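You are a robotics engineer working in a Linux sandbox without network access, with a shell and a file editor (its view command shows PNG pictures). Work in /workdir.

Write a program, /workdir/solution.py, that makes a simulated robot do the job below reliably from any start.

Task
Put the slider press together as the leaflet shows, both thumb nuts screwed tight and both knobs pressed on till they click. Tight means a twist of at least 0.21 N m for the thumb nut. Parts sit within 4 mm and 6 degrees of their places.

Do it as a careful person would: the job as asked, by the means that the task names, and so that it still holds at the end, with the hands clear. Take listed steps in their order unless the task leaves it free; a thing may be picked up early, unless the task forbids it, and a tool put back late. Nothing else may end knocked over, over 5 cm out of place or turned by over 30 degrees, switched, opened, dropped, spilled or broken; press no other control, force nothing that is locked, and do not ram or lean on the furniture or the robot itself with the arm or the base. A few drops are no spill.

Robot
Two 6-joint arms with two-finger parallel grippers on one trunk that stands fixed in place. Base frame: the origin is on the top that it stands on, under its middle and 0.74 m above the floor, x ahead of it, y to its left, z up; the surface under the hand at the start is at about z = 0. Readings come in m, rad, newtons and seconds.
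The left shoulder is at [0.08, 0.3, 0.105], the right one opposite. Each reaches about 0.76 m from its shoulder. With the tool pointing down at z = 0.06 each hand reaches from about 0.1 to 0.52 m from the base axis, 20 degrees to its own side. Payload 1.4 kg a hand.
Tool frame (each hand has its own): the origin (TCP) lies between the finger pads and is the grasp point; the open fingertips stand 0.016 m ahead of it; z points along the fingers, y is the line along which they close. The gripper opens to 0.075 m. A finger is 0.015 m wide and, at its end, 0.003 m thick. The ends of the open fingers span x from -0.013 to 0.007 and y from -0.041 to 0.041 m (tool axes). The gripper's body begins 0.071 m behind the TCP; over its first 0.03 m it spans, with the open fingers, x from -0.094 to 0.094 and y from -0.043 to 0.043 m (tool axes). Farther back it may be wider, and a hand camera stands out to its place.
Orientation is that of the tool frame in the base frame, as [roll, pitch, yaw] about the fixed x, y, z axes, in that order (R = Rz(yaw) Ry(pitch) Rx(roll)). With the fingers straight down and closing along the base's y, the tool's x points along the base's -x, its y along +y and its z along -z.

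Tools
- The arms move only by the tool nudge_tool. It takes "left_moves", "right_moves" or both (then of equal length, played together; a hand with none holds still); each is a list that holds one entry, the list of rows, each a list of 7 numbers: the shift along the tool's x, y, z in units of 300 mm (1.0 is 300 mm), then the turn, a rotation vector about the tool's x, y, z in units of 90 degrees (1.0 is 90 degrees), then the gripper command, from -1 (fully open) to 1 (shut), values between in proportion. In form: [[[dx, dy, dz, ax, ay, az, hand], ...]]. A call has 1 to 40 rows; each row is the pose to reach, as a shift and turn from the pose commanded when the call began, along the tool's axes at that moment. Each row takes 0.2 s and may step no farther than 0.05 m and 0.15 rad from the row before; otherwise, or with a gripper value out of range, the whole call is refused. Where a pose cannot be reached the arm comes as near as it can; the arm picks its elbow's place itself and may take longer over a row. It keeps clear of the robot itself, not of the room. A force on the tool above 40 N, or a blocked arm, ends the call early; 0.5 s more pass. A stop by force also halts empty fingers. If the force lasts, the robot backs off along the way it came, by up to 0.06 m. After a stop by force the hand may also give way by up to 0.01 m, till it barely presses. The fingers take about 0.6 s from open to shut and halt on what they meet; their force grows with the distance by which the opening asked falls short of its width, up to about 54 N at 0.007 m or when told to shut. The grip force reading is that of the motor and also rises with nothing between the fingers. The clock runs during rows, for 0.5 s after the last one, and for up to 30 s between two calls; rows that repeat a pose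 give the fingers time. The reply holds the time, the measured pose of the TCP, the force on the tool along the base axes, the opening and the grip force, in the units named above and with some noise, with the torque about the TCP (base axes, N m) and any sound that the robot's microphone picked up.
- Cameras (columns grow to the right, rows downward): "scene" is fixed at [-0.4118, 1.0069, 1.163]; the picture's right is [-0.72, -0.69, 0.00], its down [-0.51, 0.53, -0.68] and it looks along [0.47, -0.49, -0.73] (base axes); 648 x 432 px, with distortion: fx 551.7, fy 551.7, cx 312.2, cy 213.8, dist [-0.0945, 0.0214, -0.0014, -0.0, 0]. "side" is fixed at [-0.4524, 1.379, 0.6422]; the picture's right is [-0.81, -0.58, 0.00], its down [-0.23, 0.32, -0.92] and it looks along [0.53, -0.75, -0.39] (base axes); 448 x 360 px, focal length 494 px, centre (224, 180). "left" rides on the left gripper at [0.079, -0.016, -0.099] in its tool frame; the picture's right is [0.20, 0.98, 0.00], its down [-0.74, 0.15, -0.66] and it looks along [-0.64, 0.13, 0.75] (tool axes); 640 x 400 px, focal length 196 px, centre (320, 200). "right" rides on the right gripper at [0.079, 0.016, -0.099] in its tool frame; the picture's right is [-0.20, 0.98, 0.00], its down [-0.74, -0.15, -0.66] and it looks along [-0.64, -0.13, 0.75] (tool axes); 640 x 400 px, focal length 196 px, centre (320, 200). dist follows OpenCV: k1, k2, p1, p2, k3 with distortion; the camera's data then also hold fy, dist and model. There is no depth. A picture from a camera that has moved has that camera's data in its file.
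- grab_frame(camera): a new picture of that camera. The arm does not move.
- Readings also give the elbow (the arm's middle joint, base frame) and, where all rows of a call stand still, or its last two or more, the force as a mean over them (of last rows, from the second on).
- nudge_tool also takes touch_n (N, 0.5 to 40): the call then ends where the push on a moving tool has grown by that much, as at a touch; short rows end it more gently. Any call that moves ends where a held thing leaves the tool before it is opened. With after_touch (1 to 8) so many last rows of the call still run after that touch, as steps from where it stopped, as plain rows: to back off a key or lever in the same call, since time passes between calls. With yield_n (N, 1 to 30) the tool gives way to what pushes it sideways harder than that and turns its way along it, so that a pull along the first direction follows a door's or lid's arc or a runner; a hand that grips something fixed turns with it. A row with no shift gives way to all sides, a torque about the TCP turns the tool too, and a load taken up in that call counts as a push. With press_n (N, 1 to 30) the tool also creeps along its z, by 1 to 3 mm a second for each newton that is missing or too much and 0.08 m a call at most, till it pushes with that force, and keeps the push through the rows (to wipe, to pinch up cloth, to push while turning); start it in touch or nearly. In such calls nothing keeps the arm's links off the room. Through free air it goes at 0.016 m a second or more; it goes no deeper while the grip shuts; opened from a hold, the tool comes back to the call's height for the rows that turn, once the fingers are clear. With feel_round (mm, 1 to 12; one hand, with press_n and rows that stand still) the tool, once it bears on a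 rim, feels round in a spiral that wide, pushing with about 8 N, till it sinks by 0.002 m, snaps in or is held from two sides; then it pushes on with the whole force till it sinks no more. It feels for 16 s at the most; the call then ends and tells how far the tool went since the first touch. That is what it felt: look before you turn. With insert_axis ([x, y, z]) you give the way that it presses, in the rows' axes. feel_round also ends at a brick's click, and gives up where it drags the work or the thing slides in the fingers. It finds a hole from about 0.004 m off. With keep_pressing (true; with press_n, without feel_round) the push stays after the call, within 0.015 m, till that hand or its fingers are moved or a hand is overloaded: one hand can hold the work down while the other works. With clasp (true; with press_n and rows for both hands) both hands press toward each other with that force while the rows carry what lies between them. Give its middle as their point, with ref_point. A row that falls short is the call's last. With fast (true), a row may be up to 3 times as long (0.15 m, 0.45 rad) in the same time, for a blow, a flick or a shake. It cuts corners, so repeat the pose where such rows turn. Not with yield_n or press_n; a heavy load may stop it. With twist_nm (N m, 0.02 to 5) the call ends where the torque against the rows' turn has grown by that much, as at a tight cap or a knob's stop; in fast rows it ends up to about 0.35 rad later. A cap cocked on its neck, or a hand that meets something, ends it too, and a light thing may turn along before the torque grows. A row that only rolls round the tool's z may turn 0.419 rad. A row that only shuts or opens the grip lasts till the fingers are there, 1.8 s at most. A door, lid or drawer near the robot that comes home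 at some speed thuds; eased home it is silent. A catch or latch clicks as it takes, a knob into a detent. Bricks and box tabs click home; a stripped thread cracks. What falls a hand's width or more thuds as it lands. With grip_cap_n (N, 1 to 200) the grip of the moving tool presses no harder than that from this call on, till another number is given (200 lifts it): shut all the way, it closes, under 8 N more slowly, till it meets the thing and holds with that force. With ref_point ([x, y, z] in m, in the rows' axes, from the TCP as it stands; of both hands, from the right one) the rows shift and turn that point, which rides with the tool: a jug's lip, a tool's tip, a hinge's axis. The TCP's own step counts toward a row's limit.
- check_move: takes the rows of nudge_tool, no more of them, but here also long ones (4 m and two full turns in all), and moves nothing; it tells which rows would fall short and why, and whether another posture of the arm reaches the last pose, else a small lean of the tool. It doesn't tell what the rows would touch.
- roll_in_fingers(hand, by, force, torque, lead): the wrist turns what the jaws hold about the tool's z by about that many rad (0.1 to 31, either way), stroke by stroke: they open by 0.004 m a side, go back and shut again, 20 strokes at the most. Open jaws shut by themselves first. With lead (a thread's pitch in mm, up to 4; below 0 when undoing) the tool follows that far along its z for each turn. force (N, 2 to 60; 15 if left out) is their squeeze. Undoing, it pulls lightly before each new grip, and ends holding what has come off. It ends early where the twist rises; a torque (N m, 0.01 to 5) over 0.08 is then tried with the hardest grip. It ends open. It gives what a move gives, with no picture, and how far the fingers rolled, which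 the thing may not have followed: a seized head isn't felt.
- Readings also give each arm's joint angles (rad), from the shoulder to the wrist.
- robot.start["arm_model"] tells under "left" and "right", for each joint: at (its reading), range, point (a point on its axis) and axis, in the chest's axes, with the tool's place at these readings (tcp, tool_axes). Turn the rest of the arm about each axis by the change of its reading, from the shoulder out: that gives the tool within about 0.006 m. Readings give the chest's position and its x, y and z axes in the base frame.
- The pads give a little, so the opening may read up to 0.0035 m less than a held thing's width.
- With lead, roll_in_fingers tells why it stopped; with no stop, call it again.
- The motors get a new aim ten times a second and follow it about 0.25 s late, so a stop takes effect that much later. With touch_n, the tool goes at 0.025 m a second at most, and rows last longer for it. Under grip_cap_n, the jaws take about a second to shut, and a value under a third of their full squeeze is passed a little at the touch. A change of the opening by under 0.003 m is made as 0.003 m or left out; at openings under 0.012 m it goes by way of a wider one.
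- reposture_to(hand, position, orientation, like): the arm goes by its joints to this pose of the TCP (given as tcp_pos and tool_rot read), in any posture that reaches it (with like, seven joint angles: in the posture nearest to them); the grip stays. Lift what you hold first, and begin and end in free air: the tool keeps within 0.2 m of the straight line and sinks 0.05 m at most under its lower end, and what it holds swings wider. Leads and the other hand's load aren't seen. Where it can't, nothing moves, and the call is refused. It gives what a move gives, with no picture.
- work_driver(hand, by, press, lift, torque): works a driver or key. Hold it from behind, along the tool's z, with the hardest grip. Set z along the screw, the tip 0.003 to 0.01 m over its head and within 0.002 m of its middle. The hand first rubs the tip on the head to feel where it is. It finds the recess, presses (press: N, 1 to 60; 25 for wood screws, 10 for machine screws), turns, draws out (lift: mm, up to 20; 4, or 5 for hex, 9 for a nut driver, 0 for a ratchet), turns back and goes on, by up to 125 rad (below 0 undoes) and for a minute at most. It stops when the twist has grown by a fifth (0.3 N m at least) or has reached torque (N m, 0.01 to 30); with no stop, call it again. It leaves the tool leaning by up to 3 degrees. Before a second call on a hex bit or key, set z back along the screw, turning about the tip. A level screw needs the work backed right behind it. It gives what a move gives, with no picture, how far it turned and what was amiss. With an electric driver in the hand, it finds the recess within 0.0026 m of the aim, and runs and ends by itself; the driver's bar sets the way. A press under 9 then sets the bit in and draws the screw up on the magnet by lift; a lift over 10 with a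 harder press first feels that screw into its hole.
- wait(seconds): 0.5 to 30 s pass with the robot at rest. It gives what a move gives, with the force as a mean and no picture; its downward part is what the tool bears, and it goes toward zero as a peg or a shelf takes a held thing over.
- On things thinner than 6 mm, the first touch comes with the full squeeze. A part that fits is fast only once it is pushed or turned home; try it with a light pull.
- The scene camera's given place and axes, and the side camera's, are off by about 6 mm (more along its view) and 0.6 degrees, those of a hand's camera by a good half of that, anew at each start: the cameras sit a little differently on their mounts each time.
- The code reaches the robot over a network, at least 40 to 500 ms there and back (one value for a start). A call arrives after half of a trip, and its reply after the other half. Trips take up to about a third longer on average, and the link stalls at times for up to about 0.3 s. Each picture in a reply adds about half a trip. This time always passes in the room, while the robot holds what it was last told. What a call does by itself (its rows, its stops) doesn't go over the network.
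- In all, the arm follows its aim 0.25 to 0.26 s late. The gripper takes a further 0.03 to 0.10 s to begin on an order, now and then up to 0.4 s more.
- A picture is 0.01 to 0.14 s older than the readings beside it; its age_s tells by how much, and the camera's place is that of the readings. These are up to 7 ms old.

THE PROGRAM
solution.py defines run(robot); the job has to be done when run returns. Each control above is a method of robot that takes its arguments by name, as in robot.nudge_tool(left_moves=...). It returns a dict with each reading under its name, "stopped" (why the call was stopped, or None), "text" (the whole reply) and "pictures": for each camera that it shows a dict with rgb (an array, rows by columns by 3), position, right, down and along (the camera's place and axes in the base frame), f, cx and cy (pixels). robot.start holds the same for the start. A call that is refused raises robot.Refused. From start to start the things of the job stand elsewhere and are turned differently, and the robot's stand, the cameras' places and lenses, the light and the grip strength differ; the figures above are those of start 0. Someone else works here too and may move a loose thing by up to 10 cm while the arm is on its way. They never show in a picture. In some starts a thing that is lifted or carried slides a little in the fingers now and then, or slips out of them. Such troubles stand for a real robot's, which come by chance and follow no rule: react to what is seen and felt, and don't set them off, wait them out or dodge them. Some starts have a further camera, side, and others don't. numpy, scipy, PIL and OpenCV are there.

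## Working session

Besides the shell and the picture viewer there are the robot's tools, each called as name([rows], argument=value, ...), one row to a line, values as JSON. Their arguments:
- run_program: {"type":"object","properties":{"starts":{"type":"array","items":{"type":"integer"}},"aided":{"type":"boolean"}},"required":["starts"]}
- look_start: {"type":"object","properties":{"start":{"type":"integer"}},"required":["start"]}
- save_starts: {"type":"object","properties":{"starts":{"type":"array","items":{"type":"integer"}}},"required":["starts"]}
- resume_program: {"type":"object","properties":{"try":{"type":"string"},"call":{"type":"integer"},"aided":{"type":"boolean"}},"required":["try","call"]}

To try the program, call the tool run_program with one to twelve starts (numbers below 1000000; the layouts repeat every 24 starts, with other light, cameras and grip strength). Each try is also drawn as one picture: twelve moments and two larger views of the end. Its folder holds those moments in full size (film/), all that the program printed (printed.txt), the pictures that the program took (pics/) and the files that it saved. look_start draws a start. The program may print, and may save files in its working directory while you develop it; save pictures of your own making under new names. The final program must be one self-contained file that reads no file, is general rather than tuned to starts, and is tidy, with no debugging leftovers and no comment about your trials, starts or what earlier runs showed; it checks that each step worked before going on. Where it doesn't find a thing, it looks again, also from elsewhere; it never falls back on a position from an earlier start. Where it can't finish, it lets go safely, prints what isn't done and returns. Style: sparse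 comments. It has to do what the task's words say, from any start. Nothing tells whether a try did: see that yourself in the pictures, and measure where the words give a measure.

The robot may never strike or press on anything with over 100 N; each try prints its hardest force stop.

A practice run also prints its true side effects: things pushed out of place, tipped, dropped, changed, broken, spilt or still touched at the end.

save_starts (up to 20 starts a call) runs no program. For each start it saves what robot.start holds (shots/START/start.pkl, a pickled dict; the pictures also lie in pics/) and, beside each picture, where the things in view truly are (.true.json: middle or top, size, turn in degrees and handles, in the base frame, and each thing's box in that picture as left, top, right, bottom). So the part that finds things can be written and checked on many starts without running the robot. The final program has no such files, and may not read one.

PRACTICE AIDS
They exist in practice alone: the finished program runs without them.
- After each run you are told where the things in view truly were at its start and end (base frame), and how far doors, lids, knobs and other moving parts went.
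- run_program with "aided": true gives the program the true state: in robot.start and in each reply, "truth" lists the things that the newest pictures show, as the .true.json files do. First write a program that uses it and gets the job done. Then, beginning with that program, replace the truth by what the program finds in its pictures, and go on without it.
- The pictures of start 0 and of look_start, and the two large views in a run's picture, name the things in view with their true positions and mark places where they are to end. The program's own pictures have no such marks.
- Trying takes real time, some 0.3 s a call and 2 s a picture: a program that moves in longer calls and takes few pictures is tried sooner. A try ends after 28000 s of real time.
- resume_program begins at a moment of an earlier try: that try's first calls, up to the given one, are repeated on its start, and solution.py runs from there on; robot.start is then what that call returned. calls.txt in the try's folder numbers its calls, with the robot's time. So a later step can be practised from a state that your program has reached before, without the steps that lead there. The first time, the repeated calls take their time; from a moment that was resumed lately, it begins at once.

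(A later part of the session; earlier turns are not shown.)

```bash
cd /workdir; cat src/e_parts.py src/f_world.py src/g_motion.py
```

```text
# ---------------------------------------------------------------- parts
# A part's origin is the middle of its underside when it stands as the leaflet shows it.

class Round:
    """A turned part: its section as (radius, height) in mm, up the outside and down the bore."""

    def __init__(self, name, colour, outside, bore=()):
        self.name, self.colour = name, colour
        self.outside = np.array(outside) / 1000
        self.section = np.vstack([self.outside, np.array(bore or [(0, outside[-1][1]), (0, outside[0][1])]) / 1000])
        self.radius, self.height = self.outside.max(0)
        a = np.arange(16) * np.pi / 8
        self.hull = np.vstack([np.c_[r * np.cos(a), r * np.sin(a), z + 0 * a] for p, q in zip(self.outside, self.outside[1:])
                               for r, z in np.linspace(p, q, 2 + int(norm(q - p) / .02))])
        self.hull = np.unique(self.hull, axis=0)
        z = np.linspace(self.outside[0, 1], self.height, 60)
        self.bulk = UP * np.average(z, weights=np.interp(z, *self.outside.T[::-1]) ** 3)
        self.outlines = {}

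    def rests(self):
        """The tilts at which it can lie on a flat top."""
        rim = np.vstack([self.outside, self.outside * [-1, 1]])
        rim = rim[cv2.convexHull(np.float32(rim), returnPoints=False).ravel()]
        return sorted(abs(np.arctan2(q[1] - p[1], q[0] - p[0])) for p, q in zip(rim, np.roll(rim, -1, 0))
                      if p[0] + q[0] >= 0 and norm(q - p) > (.015 if self.height > .1 else .004))

    def distance(self, X):
        r, z = np.hypot(X[..., 0], X[..., 1]), X[..., 2]
        return np.min([corner_distance(r - max(r0, r1), np.abs(z - (z0 + z1) / 2) - (z1 - z0) / 2)
                       for (r0, z0), (r1, z1) in zip(self.outside, self.outside[1:]) if z1 > z0], 0)

    def top(self, X):
        r = np.hypot(X[..., 0], X[..., 1])[..., None]
        over = (r >= self.section[-1, 0]) & (r < self.outside[:, 0])
        return np.where(over, self.outside[:, 1], -np.inf).max(-1)

    def hides(self, X, eye):
        d = eye - X
        dz = np.where(np.abs(d[:, 2]) < 1e-7, 1e-7, d[:, 2])
        (r0, z0), (r1, z1) = self.section.T[..., None], np.roll(self.section, -1, 0).T[..., None]
        ends = np.stack([z0 - X[:, 2] - 1e-7, z1 - X[:, 2] + 1e-7]) / dz
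        # Along each ray, within each band of the section: the squared radius less that of the band's cone.
        slope = (r1 - r0) / (ends[1] - ends[0])
        first = r0 - slope * ends[0]
        a, b, c = np.sum(d[:, :2] ** 2, 1), np.sum(X[:, :2] * d[:, :2], 1), np.sum(X[:, :2] ** 2, 1)
        t0, t1 = np.clip(ends.min(0), 0, 1), np.clip(ends.max(0), 0, 1)
        t = np.stack([t0, t1, np.clip((slope * first - b) / (a - slope ** 2 + 1e-15), t0, t1)])
        beyond = a * t * t + 2 * b * t + c - (first + slope * t) ** 2
        return np.any((t1 > t0) & (beyond.min(0) < 0) & (beyond.max(0) > 0), 0)

    def outline(self, eye):
        key = round(np.log(norm(eye)) / .1), round(np.arctan2(np.hypot(*eye[:2]), eye[2]) / .035)
        if key not in self.outlines:
            away, polar = np.exp(key[0] * .1), key[1] * .035 + 1e-3
            self.outlines[key] = np.float32(self.trace(away * np.array([np.sin(polar), 0, np.cos(polar)]), max(.002, away / 70)))
        return self.outlines[key] @ about(2, -np.arctan2(eye[1], eye[0]))

    def trace(self, eye, step):
        along = unit(np.roll(self.section, -1, 0) - self.section)
        faces = along[:, ::-1] * [1, -1]
        corners = unit(faces + np.roll(faces, 1, 0))
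        pieces = []
        for (r, z), (out, up) in zip(self.section, corners):
            if r > 0:
                X, m = circle_outline([0, 0, z], r, eye, int(np.clip(6.3 * r / step, 8, 40)))
                pieces.append((X, m, X * [1, 1, 0] * out / r + up * UP))
        for p, q, (out, up) in zip(self.outside, self.outside[1:], faces):
            turn = (p[0] * out - up * (eye[2] - p[1])) / (out * np.hypot(*eye[:2]) + 1e-9)
            if abs(turn) < .9 and norm(q - p) > .003:
                r, z = np.linspace(p, q, 3 + int(norm(q - p) / step / 1.5))[1:-1].T[..., None]
                for a in np.arctan2(eye[1], eye[0]) + np.arccos(turn) * np.array([-1, 1]):
                    radial = np.array([np.cos(a), np.sin(a), 0])
                    pieces.append((r * radial + z * UP, *[out * radial + up * UP + 0 * z] * 2))
        X, m, lift = (np.vstack(p) for p in zip(*pieces))
        seen = ~self.hides(X + 1e-4 * lift, eye)
        return X[seen], m[seen]


class Block:
    def __init__(self, name, half, height, colour=None, holes=(), rounding=ROUNDING):
        self.name, self.half, self.height, self.colour, self.holes = name, np.array(half), height, colour, holes
        self.radius, self.rounding, self.bulk = norm(half), rounding, height / 2 * UP
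        steps = [np.linspace(-h, h, 2 + int(h / .008)) for h in half]
        self.hull = np.stack(np.meshgrid(*steps, [0, height]), -1).reshape(-1, 3)

    def rests(self):
        return [0.]

    def distance(self, X):
        flat = corner_distance(np.abs(X[..., 0]) - self.half[0], np.abs(X[..., 1]) - self.half[1])
        for y, r in self.holes:
            flat = np.maximum(flat, r - np.hypot(X[..., 0], X[..., 1] - y))
        return corner_distance(flat, np.abs(X[..., 2] - self.height / 2) - self.height / 2)

    def top(self, X):
        return np.where(np.all(np.abs(X[..., :2]) < self.half - .002, -1), self.height, -np.inf)

    def hides(self, X, eye):
        d = eye - X
        ends = (np.array([[*-self.half, 0], [*self.half, self.height]])[:, None] - X) / np.where(d == 0, 1e-9, d)
        return np.maximum(ends.min(0).max(1), 0) < np.minimum(ends.max(0).min(1), 1)

    def outline(self, eye):
        if eye[2] < self.height / 2:
            X, m = self.outline(eye * [1, 1, -1] + self.height * UP)
            return X * [1, 1, -1] + self.height * UP, m * [1, 1, -1]
        step = max(.002, norm(eye) / 70)
        pieces = [slab_outline(self.half, 0, self.height, self.rounding, eye, 1.5 * step)]
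        for y, r in self.holes:
            X, m = circle_outline([0, y, self.height], r, eye, int(np.clip(6.3 * r / step, 10, 24)))
            pieces.append((X, -m))
        return tuple(np.vstack(p) for p in zip(*pieces))


def corner_distance(a, b):
    return np.hypot(np.maximum(a, 0), np.maximum(b, 0)) + np.minimum(np.maximum(a, b), 0)


POST_Y, POST_SHOULDER, POST_TOP = .106, .103, .129
DISC = Round('disc', 'white', [(25.5, 0), (25.5, 12)])
RING = Round('ring', None, [(29.85, 0), (29.85, 42)], [(27.35, 42), (27.35, 0)])
PLUNGER = Round('plunger', 'white', [(25.7, 0), (25.7, 12.4), (5.95, 12.4), (5.95, 104.4), (4.4, 106.3)])
NUT = Round('thumb nut', None, [(7.7, 0), (7.7, 5.2), (15, 5.2), (15, 15.1)], [(4.2, 15.1), (4.2, 0)])
BUSH = Round('bush', 'yellow', [(8, 0), (9.8, 1.6), (9.8, 12), (13.45, 12), (14, 12.55), (14, 21.45), (13.45, 22)],
             [(7.1, 22), (7.1, 0)])
KNOB = Round('knob', 'black', [(8.9, 0), (11.8, 2.5), (11.8, 17.2), (16.6, 20.1), (16.6, 29.9), (13.95, 34)],
             [(0, 34), (0, 14), (6.5, 14), (6.5, 0)])
BRIDGE = Block('bridge', (.018, .124), .012, 'red',
               [(-POST_Y, .0047), (-PAD_Y, .0102), (PAD_Y, .0102), (POST_Y, .0047)], .001)
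POST = Round('post', None, [(8, 19), (8, 103), (3.9, 103), (3.9, 127.5), (2.9, 129)])
PAD = Round('pad', None, [(25.7, 19), (25.7, 25), (3, 25), (3, 29)])
KIT = [DISC, DISC, RING, RING, PLUNGER, PLUNGER, BRIDGE, NUT, NUT, BUSH, BUSH, KNOB, KNOB]


class Thing:
    def __init__(self, shape, T):
        self.shape, self.T = shape, T
        self.size = np.hypot(shape.radius, shape.height / 2)
        self.fitted, self.likeness = False, 1.

    @property
    def axis(self):
        return self.T[:3, 2]

    @property
    def stands(self):
        """Whether it is known well and stands on an end."""
        return self.likeness > .8 and abs(self.axis[2]) > .999

    @property
    def middle(self):
        return apply(self.T, [0, 0, self.shape.height / 2])

    @property
    def centre(self):
        return apply(self.T, self.shape.bulk)

    @property
    def bounds(self):
        X = apply(self.T, self.shape.hull)
        return X.min(0) - .002, X.max(0) + .002

    def distance(self, X):
        return self.shape.distance(apply(inv(self.T), X))

    def may_hide(self, other, eye):
        return capsule_distance(self.middle, eye, other.middle) < self.size + other.size

    def hides(self, X, eye):
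        back = inv(self.T)
        return self.shape.hides(apply(back, X + .0008 * unit(eye - X)), apply(back, eye))


# ---------------------------------------------------------------- collisions

WALL_X, BENCH_FRONT, BENCH_HALF, REACH = .77, -.06, .63, .67
MAST = Thing(Round('mast', None, [(55, 0), (55, 800)]), np.eye(4))
PLATE = Block('base plate', BASE_HALF, BASE_TOP - BASE_BOTTOM)
LEAFLET, LEAFLET_SLOPE = Block('leaflet', (.162, .21), .1), deg(55.3)


class World:
    """Everything that the arms must keep clear of."""

    def __init__(self):
        self.arms, self.heard = [], ''
        self.base, self.fixed, self.press, self.boards, self.parts = None, [MAST], [], [], []

    @property
    def things(self):
        return self.fixed + self.boards + self.press + self.parts

    @property
    def assembly(self):
        return self.press + [part for part in self.parts if part.fitted]

    def loose(self, shape=None):
        return [part for part in self.parts if not part.fitted and shape in (None, part.shape)]

    def set_base(self, T):
        for thing in self.assembly:
            thing.T = T @ inv(self.base) @ thing.T
        self.base = T
        self.press = [Thing(PLATE, shifted(T, BASE_BOTTOM * UP))] + [
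            Thing(shape, T @ pose(p=[0, side * y, 0])) for shape, y in ((POST, POST_Y), (PAD, PAD_Y)) for side in (-1, 1)]

    def missing(self):
        shapes = list(KIT)
        for part in self.parts:
            shapes.remove(part.shape)
        return shapes

    def gaps(self, X, radii=0., ignore=(), reach=.05):
        """Distances of balls from the room and the things in it; exact up to reach."""
        radii = np.broadcast_to(radii, X.shape[:-1])
        gap = np.minimum(X[..., 2], WALL_X - X[..., 0]) - radii
        x, y, z = (np.ascontiguousarray(c) for c in np.moveaxis(X, -1, 0))
        for thing in self.things:
            if thing not in ignore:
                (x0, y0, _), (x1, y1, z1) = thing.bounds
                near = np.maximum(np.maximum(np.maximum(x0 - x, x - x1), np.maximum(y0 - y, y - y1)), z - z1) < radii + reach
                if near.any():
                    gap[near] = np.minimum(gap[near], thing.distance(X[near]) - radii[near])
        return gap

    def floor(self, X):
        """The height of what a loose part would lie on at these places."""
        height = np.zeros(X.shape[:-1])
        for thing in self.boards + self.assembly:
            near = np.hypot(*np.moveaxis(X[..., :2] - thing.T[:2, 3], -1, 0)) < thing.shape.radius
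            if near.any():
                height[near] = np.maximum(height[near], thing.T[2, 3] + thing.shape.top(apply(inv(thing.T), X[near])))
        return height

    def level(self, places, radius):
        return np.ptp(self.floor(places[..., None, :] + circle_outline(0, radius, UP)[0]), axis=-1) == 0

    def on_bench(self, X, margin=0.):
        reached = np.min([norm(X - arm.foot[:3, 3], axis=-1) for arm in self.arms], 0) < REACH
        return reached & (X[..., 0] > BENCH_FRONT + margin) & (np.abs(X[..., 1] - self.base[1, 3]) < BENCH_HALF - margin)

    def lay(self, shape, R, places):
        """The poses of a shape, turned by R, let down with its bulk over each place."""
        hull = (shape.hull - shape.bulk) @ R.T
        hull = hull[hull[:, 2] < hull[:, 2].min() + BASE_TOP]
        places = np.atleast_2d(places) * [1, 1, 0]
        heights = (self.floor(places[:, None] + hull) - hull[:, 2]).max(1)
        return pose(R, places + heights[:, None] * UP - R @ shape.bulk)


def capsule_distance(X, a, b):
    d = b - a
    t = np.clip(np.sum((X - a) * d, -1, keepdims=True) / np.sum(d * d, -1, keepdims=True), 0, 1)
    return norm(X - a - t * d, axis=-1)


class Body(Kinematics):
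    """An arm's shape, and ways through the room for it."""

    def __init__(self, start, name, world):
        super().__init__(start, name)
        self.world = world
        self.held, self.in_hand = None, None
        self.parked = np.array([self.side * 1.3, -.1, 1.55, 1., 0, 0])
        world.arms.append(self)

    def skeleton(self, j):
        T, points, _ = chain(self.true_joints(j))
        return self.true_foot() @ T, apply(self.true_foot(), points)

    def clearance(self, j, width, ignore=(), load=None, reach=.05):
        """The least gap between the arm, with the load's points (tool frame), and anything else."""
        T, P = self.skeleton(np.atleast_2d(j))
        hand = self.hand_balls(width)
        if load is not None:
            hand = np.vstack([hand, np.c_[load, np.zeros(len(load))]])
        s = np.linspace(1, 0, 6, endpoint=False)[:, None]
        links = [P[:, None, k] * (1 - s) + P[:, None, k + 1] * s for k in (2, 1)]
        X = np.concatenate([apply(T, hand[:, :3])] + links, 1)
        radii = np.r_[hand[:, 3], [.048] * 12]
        gap = self.world.gaps(X, radii, (*ignore, self.held), reach)
        n = len(hand)
        for k, thickness in ((0, .055), (1, .042)):
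            own = capsule_distance(X[:, :n], P[:, None, k], P[:, None, k + 1]) - thickness - radii[:n]
            gap[:, :n] = np.minimum(gap[:, :n], own)
        gap = gap.min(1)
        for other in self.world.arms:
            if other is not self:
                U, Q = other.skeleton(other.parked)
                Q = np.vstack([Q[:5], apply(U, [[0, 0, -.09], [0, 0, 0]])])
                big = radii > .015
                for a, b, thickness in zip(Q, Q[1:], (.06, .05, .05, .05, .1, .1)):
                    gap = np.minimum(gap, (capsule_distance(X[:, big], a, b) - radii[big]).min(1) - thickness)
        return gap

    def load(self):
        return None if self.held is None else apply(self.in_hand, self.held.shape.hull)

    def between(self, a, b, step):
        """Joint rows from a to b in which no part of the hand goes much farther than step."""
        probe = chain(a + (b - a) * np.linspace(0, 1, 9)[:, None])[0]
        turns = np.arccos(np.clip((np.sum(probe[1:, :3, :3] * probe[:-1, :3, :3], (1, 2)) - 1) / 2, -1, 1))
        length = 8 * np.maximum(norm(np.diff(probe[:, :3, 3], axis=0), axis=1), .36 * turns).max()
        return a + (b - a) * np.linspace(0, 1, 2 + int(length / step))[1:, None]

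    def route(self, start, goal, width, ignore=(), margin=.025):
        """Joint waypoints to the goal that keep the margin, or near both ends what gap these leave."""
        load, rng = self.load(), np.random.default_rng(0)
        ends = np.array([start, goal])
        end_gaps, end_poses = self.clearance(ends, width, ignore, load), self.tool_pose(ends)
        marks = np.array([[0, 0, 0], [.085, 0, -.1], [-.09, 0, -.07]])

        def free(j):
            away = norm(apply(self.tool_pose(j), marks)[:, None] - apply(end_poses, marks), axis=-1).max(-1)
            needed = np.minimum(margin, (end_gaps - .002 + .1 * np.maximum(away - .02, 0)).min(1))
            return self.clearance(j, width, ignore, load, margin) > needed

        nodes, known = ends, {}
        for spread in (0, .25, .5, .9):
            if spread:
                lifted = [self.joints(shifted(T, z * UP)) for T in end_poses for z in (.03, .07, .12)]
                mix = rng.choice([0, 0, .3, .5, .7, 1, 1], 80)[:, None]
                extra = start + (goal - start) * mix + spread * (rng.normal(size=(80, 6)) * [.4, .4, .5, .5, .4, 1]
                                                                 - [0, .6, .4, 0, 0, 0])
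                extra = np.vstack([lifted, extra])
                extra = extra[self.spare(extra) > .02]
                nodes = np.vstack([nodes, extra[free(extra)][:30]]) if len(extra) else nodes
            cost = norm((nodes[:, None] - nodes) * [2, 2, 1.5, 1, 1, .5], axis=-1) + .1
            for _ in range(150):
                for (a, b), good in known.items():
                    if not good:
                        cost[a, b] = cost[b, a] = 0
                length, before = dijkstra(cost, indices=0, return_predecessors=True)
                if np.isinf(length[1]):
                    break
                way = [1]
                while way[0]:
                    way.insert(0, before[way[0]])
                for a, b in zip(way, way[1:]):
                    if (a, b) not in known:
                        known[a, b] = free(self.between(nodes[a], nodes[b], .018)).all()
                    if not known[a, b]:
                        break
                else:
                    return nodes[way[1:]]
        if margin > .01:
            return self.route(start, goal, width, ignore, .008)
        raise Trouble(f'no free way for the {self.name} arm')


# ---------------------------------------------------------------- motion

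SHAKE = np.array([.009, .011, -.012, .012, .012, .013])
STIFFNESS = np.array([80., 80, 80, 10, 10, 10])


class Arm(Body):
    def __init__(self, robot, name, world):
        super().__init__(robot.start, name, world)
        self.robot = robot
        self.aim = self.j.copy()
        self.opening, self.held_width = OPEN, 0.
        self.reply = robot.start

    @property
    def T(self):
        return self.tool_pose(self.j, self.swung)

    def take(self, reply):
        self.reply = reply
        for arm in self.world.arms:
            arm.read(reply)
        self.world.heard += str(reply.get('heard') or '')
        if self.held is not None:
            self.held.T = self.T @ self.in_hand
            if 'left the tool' in (reply.get('stopped') or '') or self.width < self.held_width - .006:
                part, self.held, self.aim = self.held, None, self.j.copy()
                raise Lost(part, 'slipped out of the fingers')

    def play(self, path, opening=None, **options):
        """Runs joint rows; gives the reason if they were cut short."""
        path = np.vstack([self.between(a, b, .045) for a, b in zip([self.aim, *path], path)])
        self.opening = self.opening if opening is None else opening
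        hand = float(np.clip(1 - 2 * self.opening / OPEN, -1, 1))
        while len(path):
            rows = []
            for D in inv(chain(self.aim)[0]) @ chain(path[:40])[0]:
                turn = rotvec(D[:3, :3])
                rows.append([*(D[:3, 3] / .3).tolist(), *(turn / (np.pi / 2)).tolist(), hand])
                if norm(turn) > 2:
                    break
            try:
                self.take(self.robot.nudge_tool(**{self.name + '_moves': [rows]}, **options))
            except self.robot.Refused as refusal:
                raise Trouble(f'a move was refused: {refusal}') from refusal
            self.aim, path = path[len(rows) - 1].copy(), path[len(rows):]
            cut = self.reply['stopped'] or next((key for key in self.reply if 'out of reach' in key), None)
            if cut:
                self.aim = self.j.copy()
                return cut

    def travel(self, goal, opening=None, ignore=()):
        """Goes to the joint readings goal along a free way."""
        opening = self.opening if opening is None else opening
        width = self.width if self.held else max(opening, self.width)
        way = [self.aim, *self.route(self.j, goal, width, ignore)]
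        step = .03 if self.held else .04
        cut = self.play(np.vstack([self.between(a, b, step) for a, b in zip(way, way[1:])]), opening)
        if cut:
            raise Trouble(f'the {self.name} arm stopped on its way: {cut}')

    def settle(self, goal, within, size=1.):
        """Works the joints free of their friction with a dying shake about the goal."""
        for attempt in range(3):
            centre = goal if attempt == 0 else self.aim + .7 * (goal - self.j)
            self.play([centre + size * SHAKE * (1 - k / 12) * (-1) ** k for k in range(13)])
            miss = motion(self.tool_pose(goal), self.tool_pose(self.j))
            if norm(miss[:3] * [1, 1, .7]) < within:
                break
        self.aim = goal.copy()

    def glide(self, goal, step=.008):
        """A short straight move that is known to be free."""
        cut = self.play(self.between(self.aim, goal, step))
        if cut:
            raise Trouble(f'the {self.name} hand was stopped: {cut}')

    def reach(self, T):
        j = self.joints(T)
        if self.spare(j) < 0:
            raise Trouble(f'the {self.name} arm does not reach there')
        return j

    def line(self, shift, step=.01):
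        """Joint rows that shift the tool in a straight line."""
        T = self.tool_pose(self.aim)
        s = np.linspace(0, 1, 2 + int(norm(shift) / step))[1:, None]
        path = self.joints(shifted(T, s * shift))
        return path[np.cumprod(self.spare(path) > -.001) > 0]

    def lift(self, height, step=.01):
        """Goes up by height, backing along the fingers where it cannot go straight."""
        top = self.tool_pose(self.aim)[2, 3] + height
        for slant in (0, 1):
            T = self.tool_pose(self.aim)
            way = unit(UP - 3 * slant * T[:3, 2])
            path = self.line(way * (top - T[2, 3]) / way[2], step) if top > T[2, 3] + .002 else []
            if len(path) and (not slant or self.clearance(path, self.width, load=self.load()).min() > .002):
                self.play(path)

    def outlook(self, T, width):
        """Joints for a pose that stands back from T, above the loose parts, and overlooks its grasp point."""
        for lean in (0, .2, .4):
            for back in (.11, .07, .15):
                outward = unit((T[:3, 3] - self.foot[:3, 3]) * [1, 1, 0])
                U = pose(rot(lean * np.cross(outward, UP)) @ T[:3, :3], T[:3, 3]) @ pose(p=-back * UP)
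                U[2, 3] = max(U[2, 3], SAFE_HEIGHT)
                j, ahead = self.joints(U), apply(inv(U), T[:3, 3])
                if -.03 < ahead[0] < .055 and self.spare(j) > .03 and self.clearance(j, width, load=self.load())[0] > .012:
                    return j

    def lower(self, goal, top, bottom):
        """Goes down through the joints goal(height), wiggling a little so that nothing sticks."""
        heights = np.linspace(top, bottom, 2 + int(abs(top - bottom) / .001))
        return self.play([goal(z) + .5 * SHAKE * (-1) ** k for k, z in enumerate(heights)] + [goal(bottom)])

    def bear_down(self, j, force):
        """Pushes the held part straight down from the joints j, aiming each soft joint beyond them by its share."""
        T, points, axes = chain(j)
        aim = j - force * jacobian(points, axes, apply(T, self.in_hand[:3, 3]))[2] / STIFFNESS
        return self.play([*self.between(self.aim, aim, .003), aim, aim])

    def set_grip(self, opening):
        self.play([self.aim] * 2, opening)

    def release(self, gap):
        self.held = None
        self.set_grip(min(self.width + gap, OPEN))

    def look(self):
        return View(self, self.robot.grab_frame(camera=self.name)['pictures'][self.name])
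```

```bash
cd /workdir; cat src/j_plan.py src/m_look.py
```

```text
# ---------------------------------------------------------------- planning

ANCHOR = np.array([0, 0, .01])
HOVER, SAFE_HEIGHT, GAP, NARROW_GAP = .03, .145, .016, .009
STRAIGHT_UP = pose(p=np.outer([0, .008, HOVER], UP))
TRANSFER, EASY = 3., 4.5
# Where the fingers' ends may take each part: height on its axis, width there and a cost. The bridge is also
# taken off its middle, or turned a quarter, by its two large holes.
HOLDS = {
    DISC: [(.0085, .051, 0), (.0105, .051, .15), (.0125, .051, .5), (.002, .051, .2)],
    RING: [(.026, .06, 0), (.034, .06, .15)],
    PLUNGER: [(.07, .012, 0), (.09, .012, .15), (.035, .012, .25)],
    BRIDGE: [(height, .036, cost + 40 * abs(along), along) for along in (0, -.022, .022, -.062, .062)
             for height, cost in ((.0085, 0), (.011, .15), (.013, .5))] + [(height, .067, .5, 0, np.pi / 2) for height in (.0115, .013, .0145)],
    NUT: [(.0105, .029, 0), (.013, .029, .2), (.006, .029, .2)],
    BUSH: [(.019, .027, 0), (.022, .027, .1), (.015, .027, .1), (.012, .027, .3), (.009, .027, .6)],
    KNOB: [(.024, .034, 0), (.028, .034, .15)],
}


class Grasps:
    """All ways to hold a shape: tool poses in its frame, by hold and by spin about its axis."""

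    def __init__(self, shape):
        pitches, holds = deg(np.arange(-180, 180, 7.5)), [(*hold, 0, 0)[:5] for hold in HOLDS[shape]]
        self.height, self.width, self.cost, self.along, turn = np.repeat(holds, len(pitches), 0).T
        self.pitch = np.tile(pitches, len(holds))
        self.spins = pose(about(2, deg(np.arange(0, 360, 180 if shape is BRIDGE else 10))))
        places = np.c_[0 * turn, self.along, self.height]
        self.poses = self.spins @ pose(tool(np.pi / 2 - turn, self.pitch), places)[:, None] @ pose(p=-ANCHOR)


GRASPS = {shape: Grasps(shape) for shape in HOLDS}


def tool_costs(arm, poses, widths, lifts=STRAIGHT_UP, gap=GAP, steepest=1.35, margin=.001):
    """What each tool pose costs, with the way up from it and the fingers open by gap; inf where it fails."""
    cost = np.full(poses.shape[:-2], np.inf)
    index = np.nonzero(-poses[..., 2, 2] > np.cos(steepest))
    poses, widths = poses[index], np.minimum(np.broadcast_to(widths, cost.shape)[index] + gap, OPEN)
    path = arm.joints(lifts @ poses[:, None])
    spare, room = arm.spare(path).min(1), np.ones(len(poses))
    good = (spare > .025 + 15 * margin) & (np.abs(path[..., 4]).max(1) < 1.1 - 100 * margin)
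    good &= apply(poses, FINGER_BALLS[:, :3])[..., 2].min(1) > 0
    for width in np.unique(widths):
        for k in range(len(lifts)):
            these = np.nonzero(good & (widths == width))[0]
            if len(these):
                free = arm.clearance(path[these, k], width, reach=.01)
                good[these] = free > margin + .0005 * (k > 0)
                room[these] = np.minimum(room[these], free if k else free + .004)
    j = path[:, 0]
    effort = (3 * (1 + poses[:, 2, 2]) + .3 * j[:, 4] ** 2 + .05 * j[:, 5] ** 2 + .5 * ramp(spare, .2, .04)
              + .6 * ramp(j[:, 2], 1.2, .5) + 1.5 * ramp(room, gap / 2.2, 0))
    cost[index] = np.where(good, effort, np.inf)
    return cost


def grasp_costs(arm, part, T, every=1, **how):
    """The cost of every grasp of the part if it stood at T."""
    grasps, was = GRASPS[part.shape], part.T
    part.T = T
    cost = tool_costs(arm, T @ grasps.poses[:, ::every], grasps.width[:, None], **how)
    part.T = was
    return cost + grasps.cost[:, None]


def free_places(world, part):
    """Level places with room around them, and how cramped each is."""
    X = TableGrid(.02).at(.025).reshape(-1, 3)
    X = X[world.on_bench(X, .08) & world.level(X, min(part.size, .04) + .012) & (world.floor(X) < BASE_TOP)]
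    others = [thing for thing in world.things if thing is not part and thing not in world.boards]
    low, high = (np.min([thing.distance(X + z * UP) for thing in others], 0) - min(part.size, .06) for z in (-.01, .075))
    roomy = low > .02
    return X[roomy], (ramp(low, .06, .01) + ramp(high, .12, .02))[roomy]


def falls_to(shape, tilt):
    """The tilt at which a part comes to rest when it is let go at this one."""
    def height(tilt):
        return -((shape.hull - shape.bulk) @ about(1, tilt)[2]).min()

    step = .02 * np.sign(height(tilt - .01) - height(tilt + .01))
    while height(tilt + step) < height(tilt):
        tilt += step
    return min(shape.rests(), key=lambda rest: abs(rest - abs(wrap(tilt))))


def stages(world, part):
    """Poses in which the part could be laid by on its way, each with the poses to let it go in."""
    shape, (places, cramped) = part.shape, free_places(world, part)
    feet = np.array([arm.foot[:3, 3] for arm in world.arms])
    reach = norm(places[:, None] - feet, axis=-1)
    cramped = cramped + .7 * norm(places - part.centre, axis=1) + .5 * norm(places - world.base[:3, 3], axis=1)
    nearest = norm(feet - part.centre, axis=1).argmin()
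    wishes = [4 * np.abs(reach[:, nearest] - r) for r in (.38, .28)] + [4 * reach.max(1)] * 2
    wishes.append(4 * np.abs(reach[:, 1 - nearest] - .33) + 20 * ramp(reach[:, nearest], .5, .6))
    tilt = angle_between(part.axis, UP)
    for k, wish in enumerate(wishes if len(places) else ()):
        place = places[(cramped + wish).argmin()]
        cramped = cramped + 2 * (norm(places - place, axis=1) < .06)
        bearing = np.arctan2(*(place - feet[nearest])[1::-1])
        for rest in shape.rests():
            if rest > tilt + .1 or rest > 2.5 or (rest and k > 1):
                continue
            tilts = [rest + off for off in (0, -.26, -.13, .13, .26) if not off or (
                tilt > .3 and (rest or off > 0) and falls_to(shape, rest + 1.5 * off) == rest)]
            turns = (0, .8, 1.6, 2.4) if shape is BRIDGE else (0, 1.57, 3.14, 4.71) if tilt > .3 else (0,)
            for turn in turns:
                poses = [world.lay(shape, about(2, bearing + turn) @ about(1, t), place)[0] for t in [rest] + tilts]
                if world.gaps(apply(poses[0], shape.hull) + .012 * UP, ignore=[part]).min() > .003:
                    yield poses[0], poses[1:]


class Move:
    """Taking a part by one grasp to its seat or, with a release pose, to where it is to rest."""

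    def __init__(self, cost, part, arm, hold, spin, gap, release=None, rest=None):
        self.cost, self.part, self.arm, self.release, self.rest = cost, part, arm, release, rest
        self.grasp, self.width = GRASPS[part.shape].poses[hold, spin], GRASPS[part.shape].width[hold]
        self.opening = min(self.width + gap, OPEN)


def plan(world, part, seat, by_stages, gap, margin=.001):
    """The first move on the part's cheapest way to its seat or, without one, to any free place."""
    def costs(T, **how):
        return np.array([grasp_costs(arm, part, T, **how) for arm in world.arms])

    first = costs(part.T, gap=gap, margin=margin)
    takes, targets = [first.min(2)], [()]
    puts = [2 * costs(world.base @ seat.local, **seat.access(world.base)).min(2) if seat else takes[0] + np.inf]
    every = 1 if part.shape is BRIDGE else 3
    for rest, releases in stages(world, part) if by_stages and np.isfinite(first).any() else ():
        take = costs(rest, every=every).min(2)
        for T in releases:
            off = angle_between(T[:3, 2], rest[:3, 2])
            takes.append(take)
            puts.append(costs(T, every=every).min(2) + 5 * off if off > .01 else take)
            targets.append((T, rest))
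    steps = np.array(takes)[:, None] + np.array(puts) + TRANSFER
    remaining = np.r_[0, np.full(len(takes) - 1, np.inf if seat else 0)]
    for _ in range(5 if seat else 0):
        remaining[1:] = (steps[1:].min((2, 3)) + remaining).min(1)
    total = steps[0] + remaining[:, None, None]
    target, arm, hold = np.unravel_index(total.argmin(), total.shape)
    return Move(total.min() - TRANSFER, part, world.arms[arm], hold, first[arm, hold].argmin(), gap, *targets[target])


def best_move(world, seat):
    """The next move towards filling the seat, if need be one that clears a neighbour away."""
    parts = world.loose(seat.shape)
    for enough, *how in ((EASY, False, GAP), (np.inf, True, GAP), (np.inf, True, NARROW_GAP), (np.inf, True, NARROW_GAP, -.0005)):
        move = min((plan(world, part, seat, *how) for part in parts), key=lambda move: move.cost)
        if move.cost < enough:
            return move
    hemmed = parts + [Thing(seat.shape, world.base @ seat.local)]
    gaps = {other: min(part.distance(other.centre) for part in hemmed if part is not other) - other.size for other in world.loose()}
    for other in sorted(gaps, key=gaps.get)[:3]:
        move = plan(world, other, None, True, NARROW_GAP)
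        if gaps[other] < .08 and move.cost < np.inf:
            return move
    raise Lost(parts[seat.failures % len(parts)], 'lies where no hand can take it to the press')


def vantages(world, spot, rng, count=3, tries=500):
    """Arms and their joints for close views of a spot from different sides."""
    options = []
    for arm in world.arms:
        R = tool(rng.uniform(-np.pi, np.pi, tries), rng.uniform(-.4, .8, tries))
        ahead = rng.uniform([0, -.03, .13], [.04, .03, .26], (tries, 3))
        T = pose(R, spot - np.sum(R * ahead[:, None], -1))
        j = arm.joints(T)
        good = np.nonzero((arm.spare(j) > .05) & (T[:, 2, 3] > SAFE_HEIGHT) & (np.abs(j[:, 4]) < .9))[0]
        for k in good[arm.clearance(j[good], OPEN) > .025] if len(good) else ():
            eye = apply(T[k], arm.camera_in_tool()[:3, 3])
            hidden = sum(thing.hides(spot + square(.012, 2) + .01 * UP, eye).mean() for thing in world.things
                         if thing.distance(spot) > .015 and capsule_distance(thing.middle, eye, spot) < thing.size)
            options.append([4 * norm(eye - spot) + 2 * hidden + norm(arm.foot[:3, 3] - spot), unit(eye - spot), arm, j[k]])
    for _ in range(count if options else 0):
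        _, way, arm, j = min(options, key=lambda option: option[0])
        yield arm, j
        for option in options:
            option[0] += 1.5 * ramp(angle_between(option[1], way), .9, 0) + .3 * (option[2] is not arm)


# For each part: its distance from the press's middle, its height when home and when merely laid on,
# and the heights at which it has to find its way over or into an earlier part.
SEATS = {
    DISC: (PAD_Y, PAD_TOP, PAD_TOP, [(.029, None)]),
    RING: (PAD_Y, BASE_TOP, BASE_TOP, [(.037, DISC)]),
    PLUNGER: (PAD_Y, .037, .037, [(.061, RING)]),
    BRIDGE: (0, POST_SHOULDER, POST_SHOULDER, [(.143, None), (POST_TOP, None)]),
    NUT: (POST_Y, .115, .1225, [(POST_TOP, None)]),
    BUSH: (PAD_Y, .103, .114, [(.143, PLUNGER)]),
    KNOB: (PAD_Y, .129, .131, [(.143, PLUNGER)]),
}


class Seat:
    def __init__(self, shape, side):
        y, self.home, self.laid, self.gates = SEATS[shape]
        self.shape, self.side, self.part, self.seen, self.failures = shape, side, None, np.inf, 0
        self.xy, self.hover = np.array([0, side * y]), self.gates[0][0] + .011
        self.local, self.done = self.at(self.xy, self.laid), False
        self.slack = min(.004, .55 * (self.gates[-1][0] - self.laid))
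        self.name = shape.name if shape is BRIDGE else f'{"left" if side > 0 else "right"} {shape.name}'

    def at(self, xy, z):
        """The part's pose on its way down; the bridge leans while it is high up, where the wrist could not hold it level."""
        return pose(about(1, -.18 * ramp(z, .127, .155) * (self.shape is BRIDGE)), [*xy, z])

    def access(self, base):
        heights = np.r_[self.laid, np.linspace(self.laid + .008, self.hover, 3)]
        lifts = np.array([base @ self.at(self.xy, z) @ inv(base @ self.local) for z in heights])
        return dict(lifts=lifts, gap=NARROW_GAP, steepest=.85)

    def take(self, part, local, base):
        """Notes a part that has been seen to sit here."""
        self.part, self.seen, part.fitted = part, local[2, 3], True
        part.T = base @ pose(about(2, np.arctan2(local[1, 0], local[0, 0])), [*local[:2, 3], np.clip(self.seen, self.home, self.laid)])

    def holds(self, local):
        """Whether a part with this pose on the press has been laid on here."""
        askew = local[2, 2] < np.cos(.09) or self.shape is BRIDGE and abs(local[0, 1]) > .03
        return norm(local[:2, 3] - self.xy) < .004 and self.home - .004 < local[2, 3] < self.laid + self.slack and not askew


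# ---------------------------------------------------------------- looking

# Survey poses about each arm's foot: bearing, distance, height, pitch and roll.
SURVEY = ([(a, .31, .185, .15, 85) for a in (95, 60, 25, -10, -45)] + [(-74, .28, .185, .15, 0)]
          + [(a, .38, .21, .3, 0) for a in (-55, -15, 25)] + [(a, .31, .185, .15, -85) for a in (-55, -20, 15, 50)]
          + [(a, .38, .21, .3, 0) for a in (60, 95)])
SEEN = .35


class Observer:
    """Keeps the world up to date with the hand cameras."""

    def __init__(self, robot):
        self.world = World()
        self.arms = [Arm(robot, name, self.world) for name in ('left', 'right')]
        self.rng, self.surveys = np.random.default_rng(1), 0

    def park(self, keep=None):
        for arm in self.arms:
            if arm is not keep and np.abs(arm.j - arm.parked).max() > .1:
                arm.lift(SAFE_HEIGHT - arm.T[2, 3])
                arm.travel(arm.parked)

    def sweep(self):
        """Views of the whole bench; each later sweep takes them from somewhat other places."""
        views, again = [], min(self.surveys, 1)
        for arm in self.arms:
            self.park(arm)
            arm.lift(SAFE_HEIGHT - arm.T[2, 3])
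            for bearing, r, z, pitch, roll in SURVEY:
                a = deg(bearing + again * self.rng.uniform(-15, 15)) * arm.side
                R = tool(a, pitch + .15 * again, deg(roll) * arm.side)
                j = arm.joints(arm.foot @ pose(R, [r * np.cos(a), r * np.sin(a), z + .015 * again]))
                if arm.spare(j) > 0 and arm.clearance(j, OPEN)[0] > .01:
                    arm.travel(j, OPEN)
                    views.append(arm.look())
            seat_camera(arm, [view for view in views if view.arm is arm])
        self.surveys += 1
        return views

    def survey(self):
        """Calibrates the arms and finds the press, the boards, the leaflet and the loose parts."""
        world = self.world
        for _ in range(3):
            views = self.sweep()
            marks = find_landmarks(views)
            if marks and marks[0].colour == 'red':
                break
        else:
            raise Trouble('the press base is nowhere to be seen')
        calibrate(self.arms, marks, views, (30, 20, 12, 6, 3, 3))
        world.set_base(marks[0].T)
        world.boards = [Thing(Block('board', mark.half, BOARD_TOP), mark.T) for mark in marks[1:]]
        leaflet = find_leaflet(views)
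        world.fixed = [MAST, leaflet] if leaflet else world.fixed
        world.parts = [part for part in world.parts if part.fitted or (
            part.stands and self.still_there(Thing(part.shape, part.T), best_views(views, part.centre), part))]
        find_parts(views, world)
        for part in world.loose():
            if not part.stands and part.shape is not BRIDGE and part in world.parts:
                self.inspect(part)

    def views_of(self, spot, count):
        views = []
        for arm in self.arms:
            arm.lift(SAFE_HEIGHT - arm.T[2, 3])
        for arm, j in vantages(self.world, spot, self.rng, count):
            self.park(arm)
            arm.travel(j, OPEN)
            views.append(arm.look())
        return views

    def inspect(self, part):
        """Looks from several sides at where a part was thought to be, and takes what lies there from these views."""
        world = self.world
        part.T = world.lay(part.shape, part.T[:3, :3], part.centre)[0]
        spot, views = part.centre, self.views_of(part.centre, 3)
        world.parts.remove(part)
        for other in world.loose():
            near = [view for view in best_views(views, other.centre) if norm(view.eye - other.centre) < .35]
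            if len(near) > 1 and not self.still_there(Thing(other.shape, other.T), near, other):
                world.parts.remove(other)
        if part.shape is not BRIDGE:
            world.parts += [found for found in identify(spot, [part.shape], views, world, 2) if found.likeness > .85]
        find_parts(views, world, spot, .2)

    def still_there(self, part, views, itself=None):
        """Fits a part that lies still to the views, and tells whether they show it."""
        others, was = [thing for thing in self.world.things if thing is not itself], part.centre
        flat = abs(part.axis[2]) > .9999
        spread = [.004, .004, .0004 if flat else .0015, *[.005 if flat else .04] * 2, .04]
        fit([part], views, pose(p=was), spread, (6, 3, 2), others)
        return agreement(part, views, others) > SEEN and norm(part.centre - was) < .012

    def measure_held(self, view):
        """Finds the held part in the fingers, where it may have slid and turned."""
        arm, trials = view.arm, []
        others = [thing for thing in self.world.things if thing is not arm.held]
        slides = [(0, 0, 0)] + [(x, z, turn) for x in (-.005, 0, .005) for z in (-.005, 0, .005) for turn in (-.2, 0, .2)]
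        for x, z, turn in slides:
            part = Thing(arm.held.shape, arm.T @ pose(about(1, turn), ANCHOR + [x, 0, z]) @ pose(p=-ANCHOR) @ arm.in_hand)
            fit([part], [view], arm.T @ pose(p=ANCHOR + [x, 0, z]), [.002, .0003, .002, .006, .06, .02], (6, 3, 2), others)
            trials.append((agreement(part, [view], others) - .04 * bool(trials), part))
            if trials[0][0] > .6:
                break
        share, part = max(trials, key=lambda trial: trial[0])
        if share < SEEN:
            arm.set_grip(0)
            raise Trouble(f'the {part.shape.name} cannot be made out in the fingers')
        arm.held.T, arm.in_hand = part.T, inv(arm.T) @ part.T

    def measure_press(self, view, without=None):
        """The press's pose as this view has it."""
        pieces = [Thing(thing.shape, thing.T) for thing in self.world.assembly if thing is not without]
        others = pieces + [without] * bool(without)
        press = fit(pieces, [view], self.world.base, [.002, .002, .001, .005, .005, .01], (6, 3, 2), others)
        if max(agreement(piece, [view], others) for piece in pieces if piece.shape in (PLATE, BRIDGE)) < .25:
            raise Astray('the press is not where it was')
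        return press

    def sight(self, arm):
        """Measures the held part and the press in one picture; gives the press's pose and the part's on it."""
        view = arm.look()
        self.measure_held(view)
        press = self.measure_press(view, arm.held)
        return press, inv(press) @ arm.held.T

    def locate(self, part, seat, view):
        """The pose on the press of a part that is somewhere on its way down to the seat; None if the view does not show it."""
        press, trials = self.measure_press(view, part), []
        others = [Thing(thing.shape, press @ inv(self.world.base) @ thing.T) for thing in self.world.assembly if thing is not part]
        for z in np.arange(seat.home, seat.hover - .008, .003):
            probe = Thing(part.shape, press @ pose(p=[*seat.xy, z]))
            play, lean = (.0008, .02) if z < seat.laid + .002 else (.0015, .06)
            fit([probe], [view], pose(p=probe.T[:3, 3]), [play, play, .0015, lean, lean, .02], (5, 3, 2), others)
            trials.append((agreement(probe, [view], others), inv(press) @ probe.T))
        share, local = max(trials, key=lambda trial: trial[0])
        return local if share > .45 else None
```

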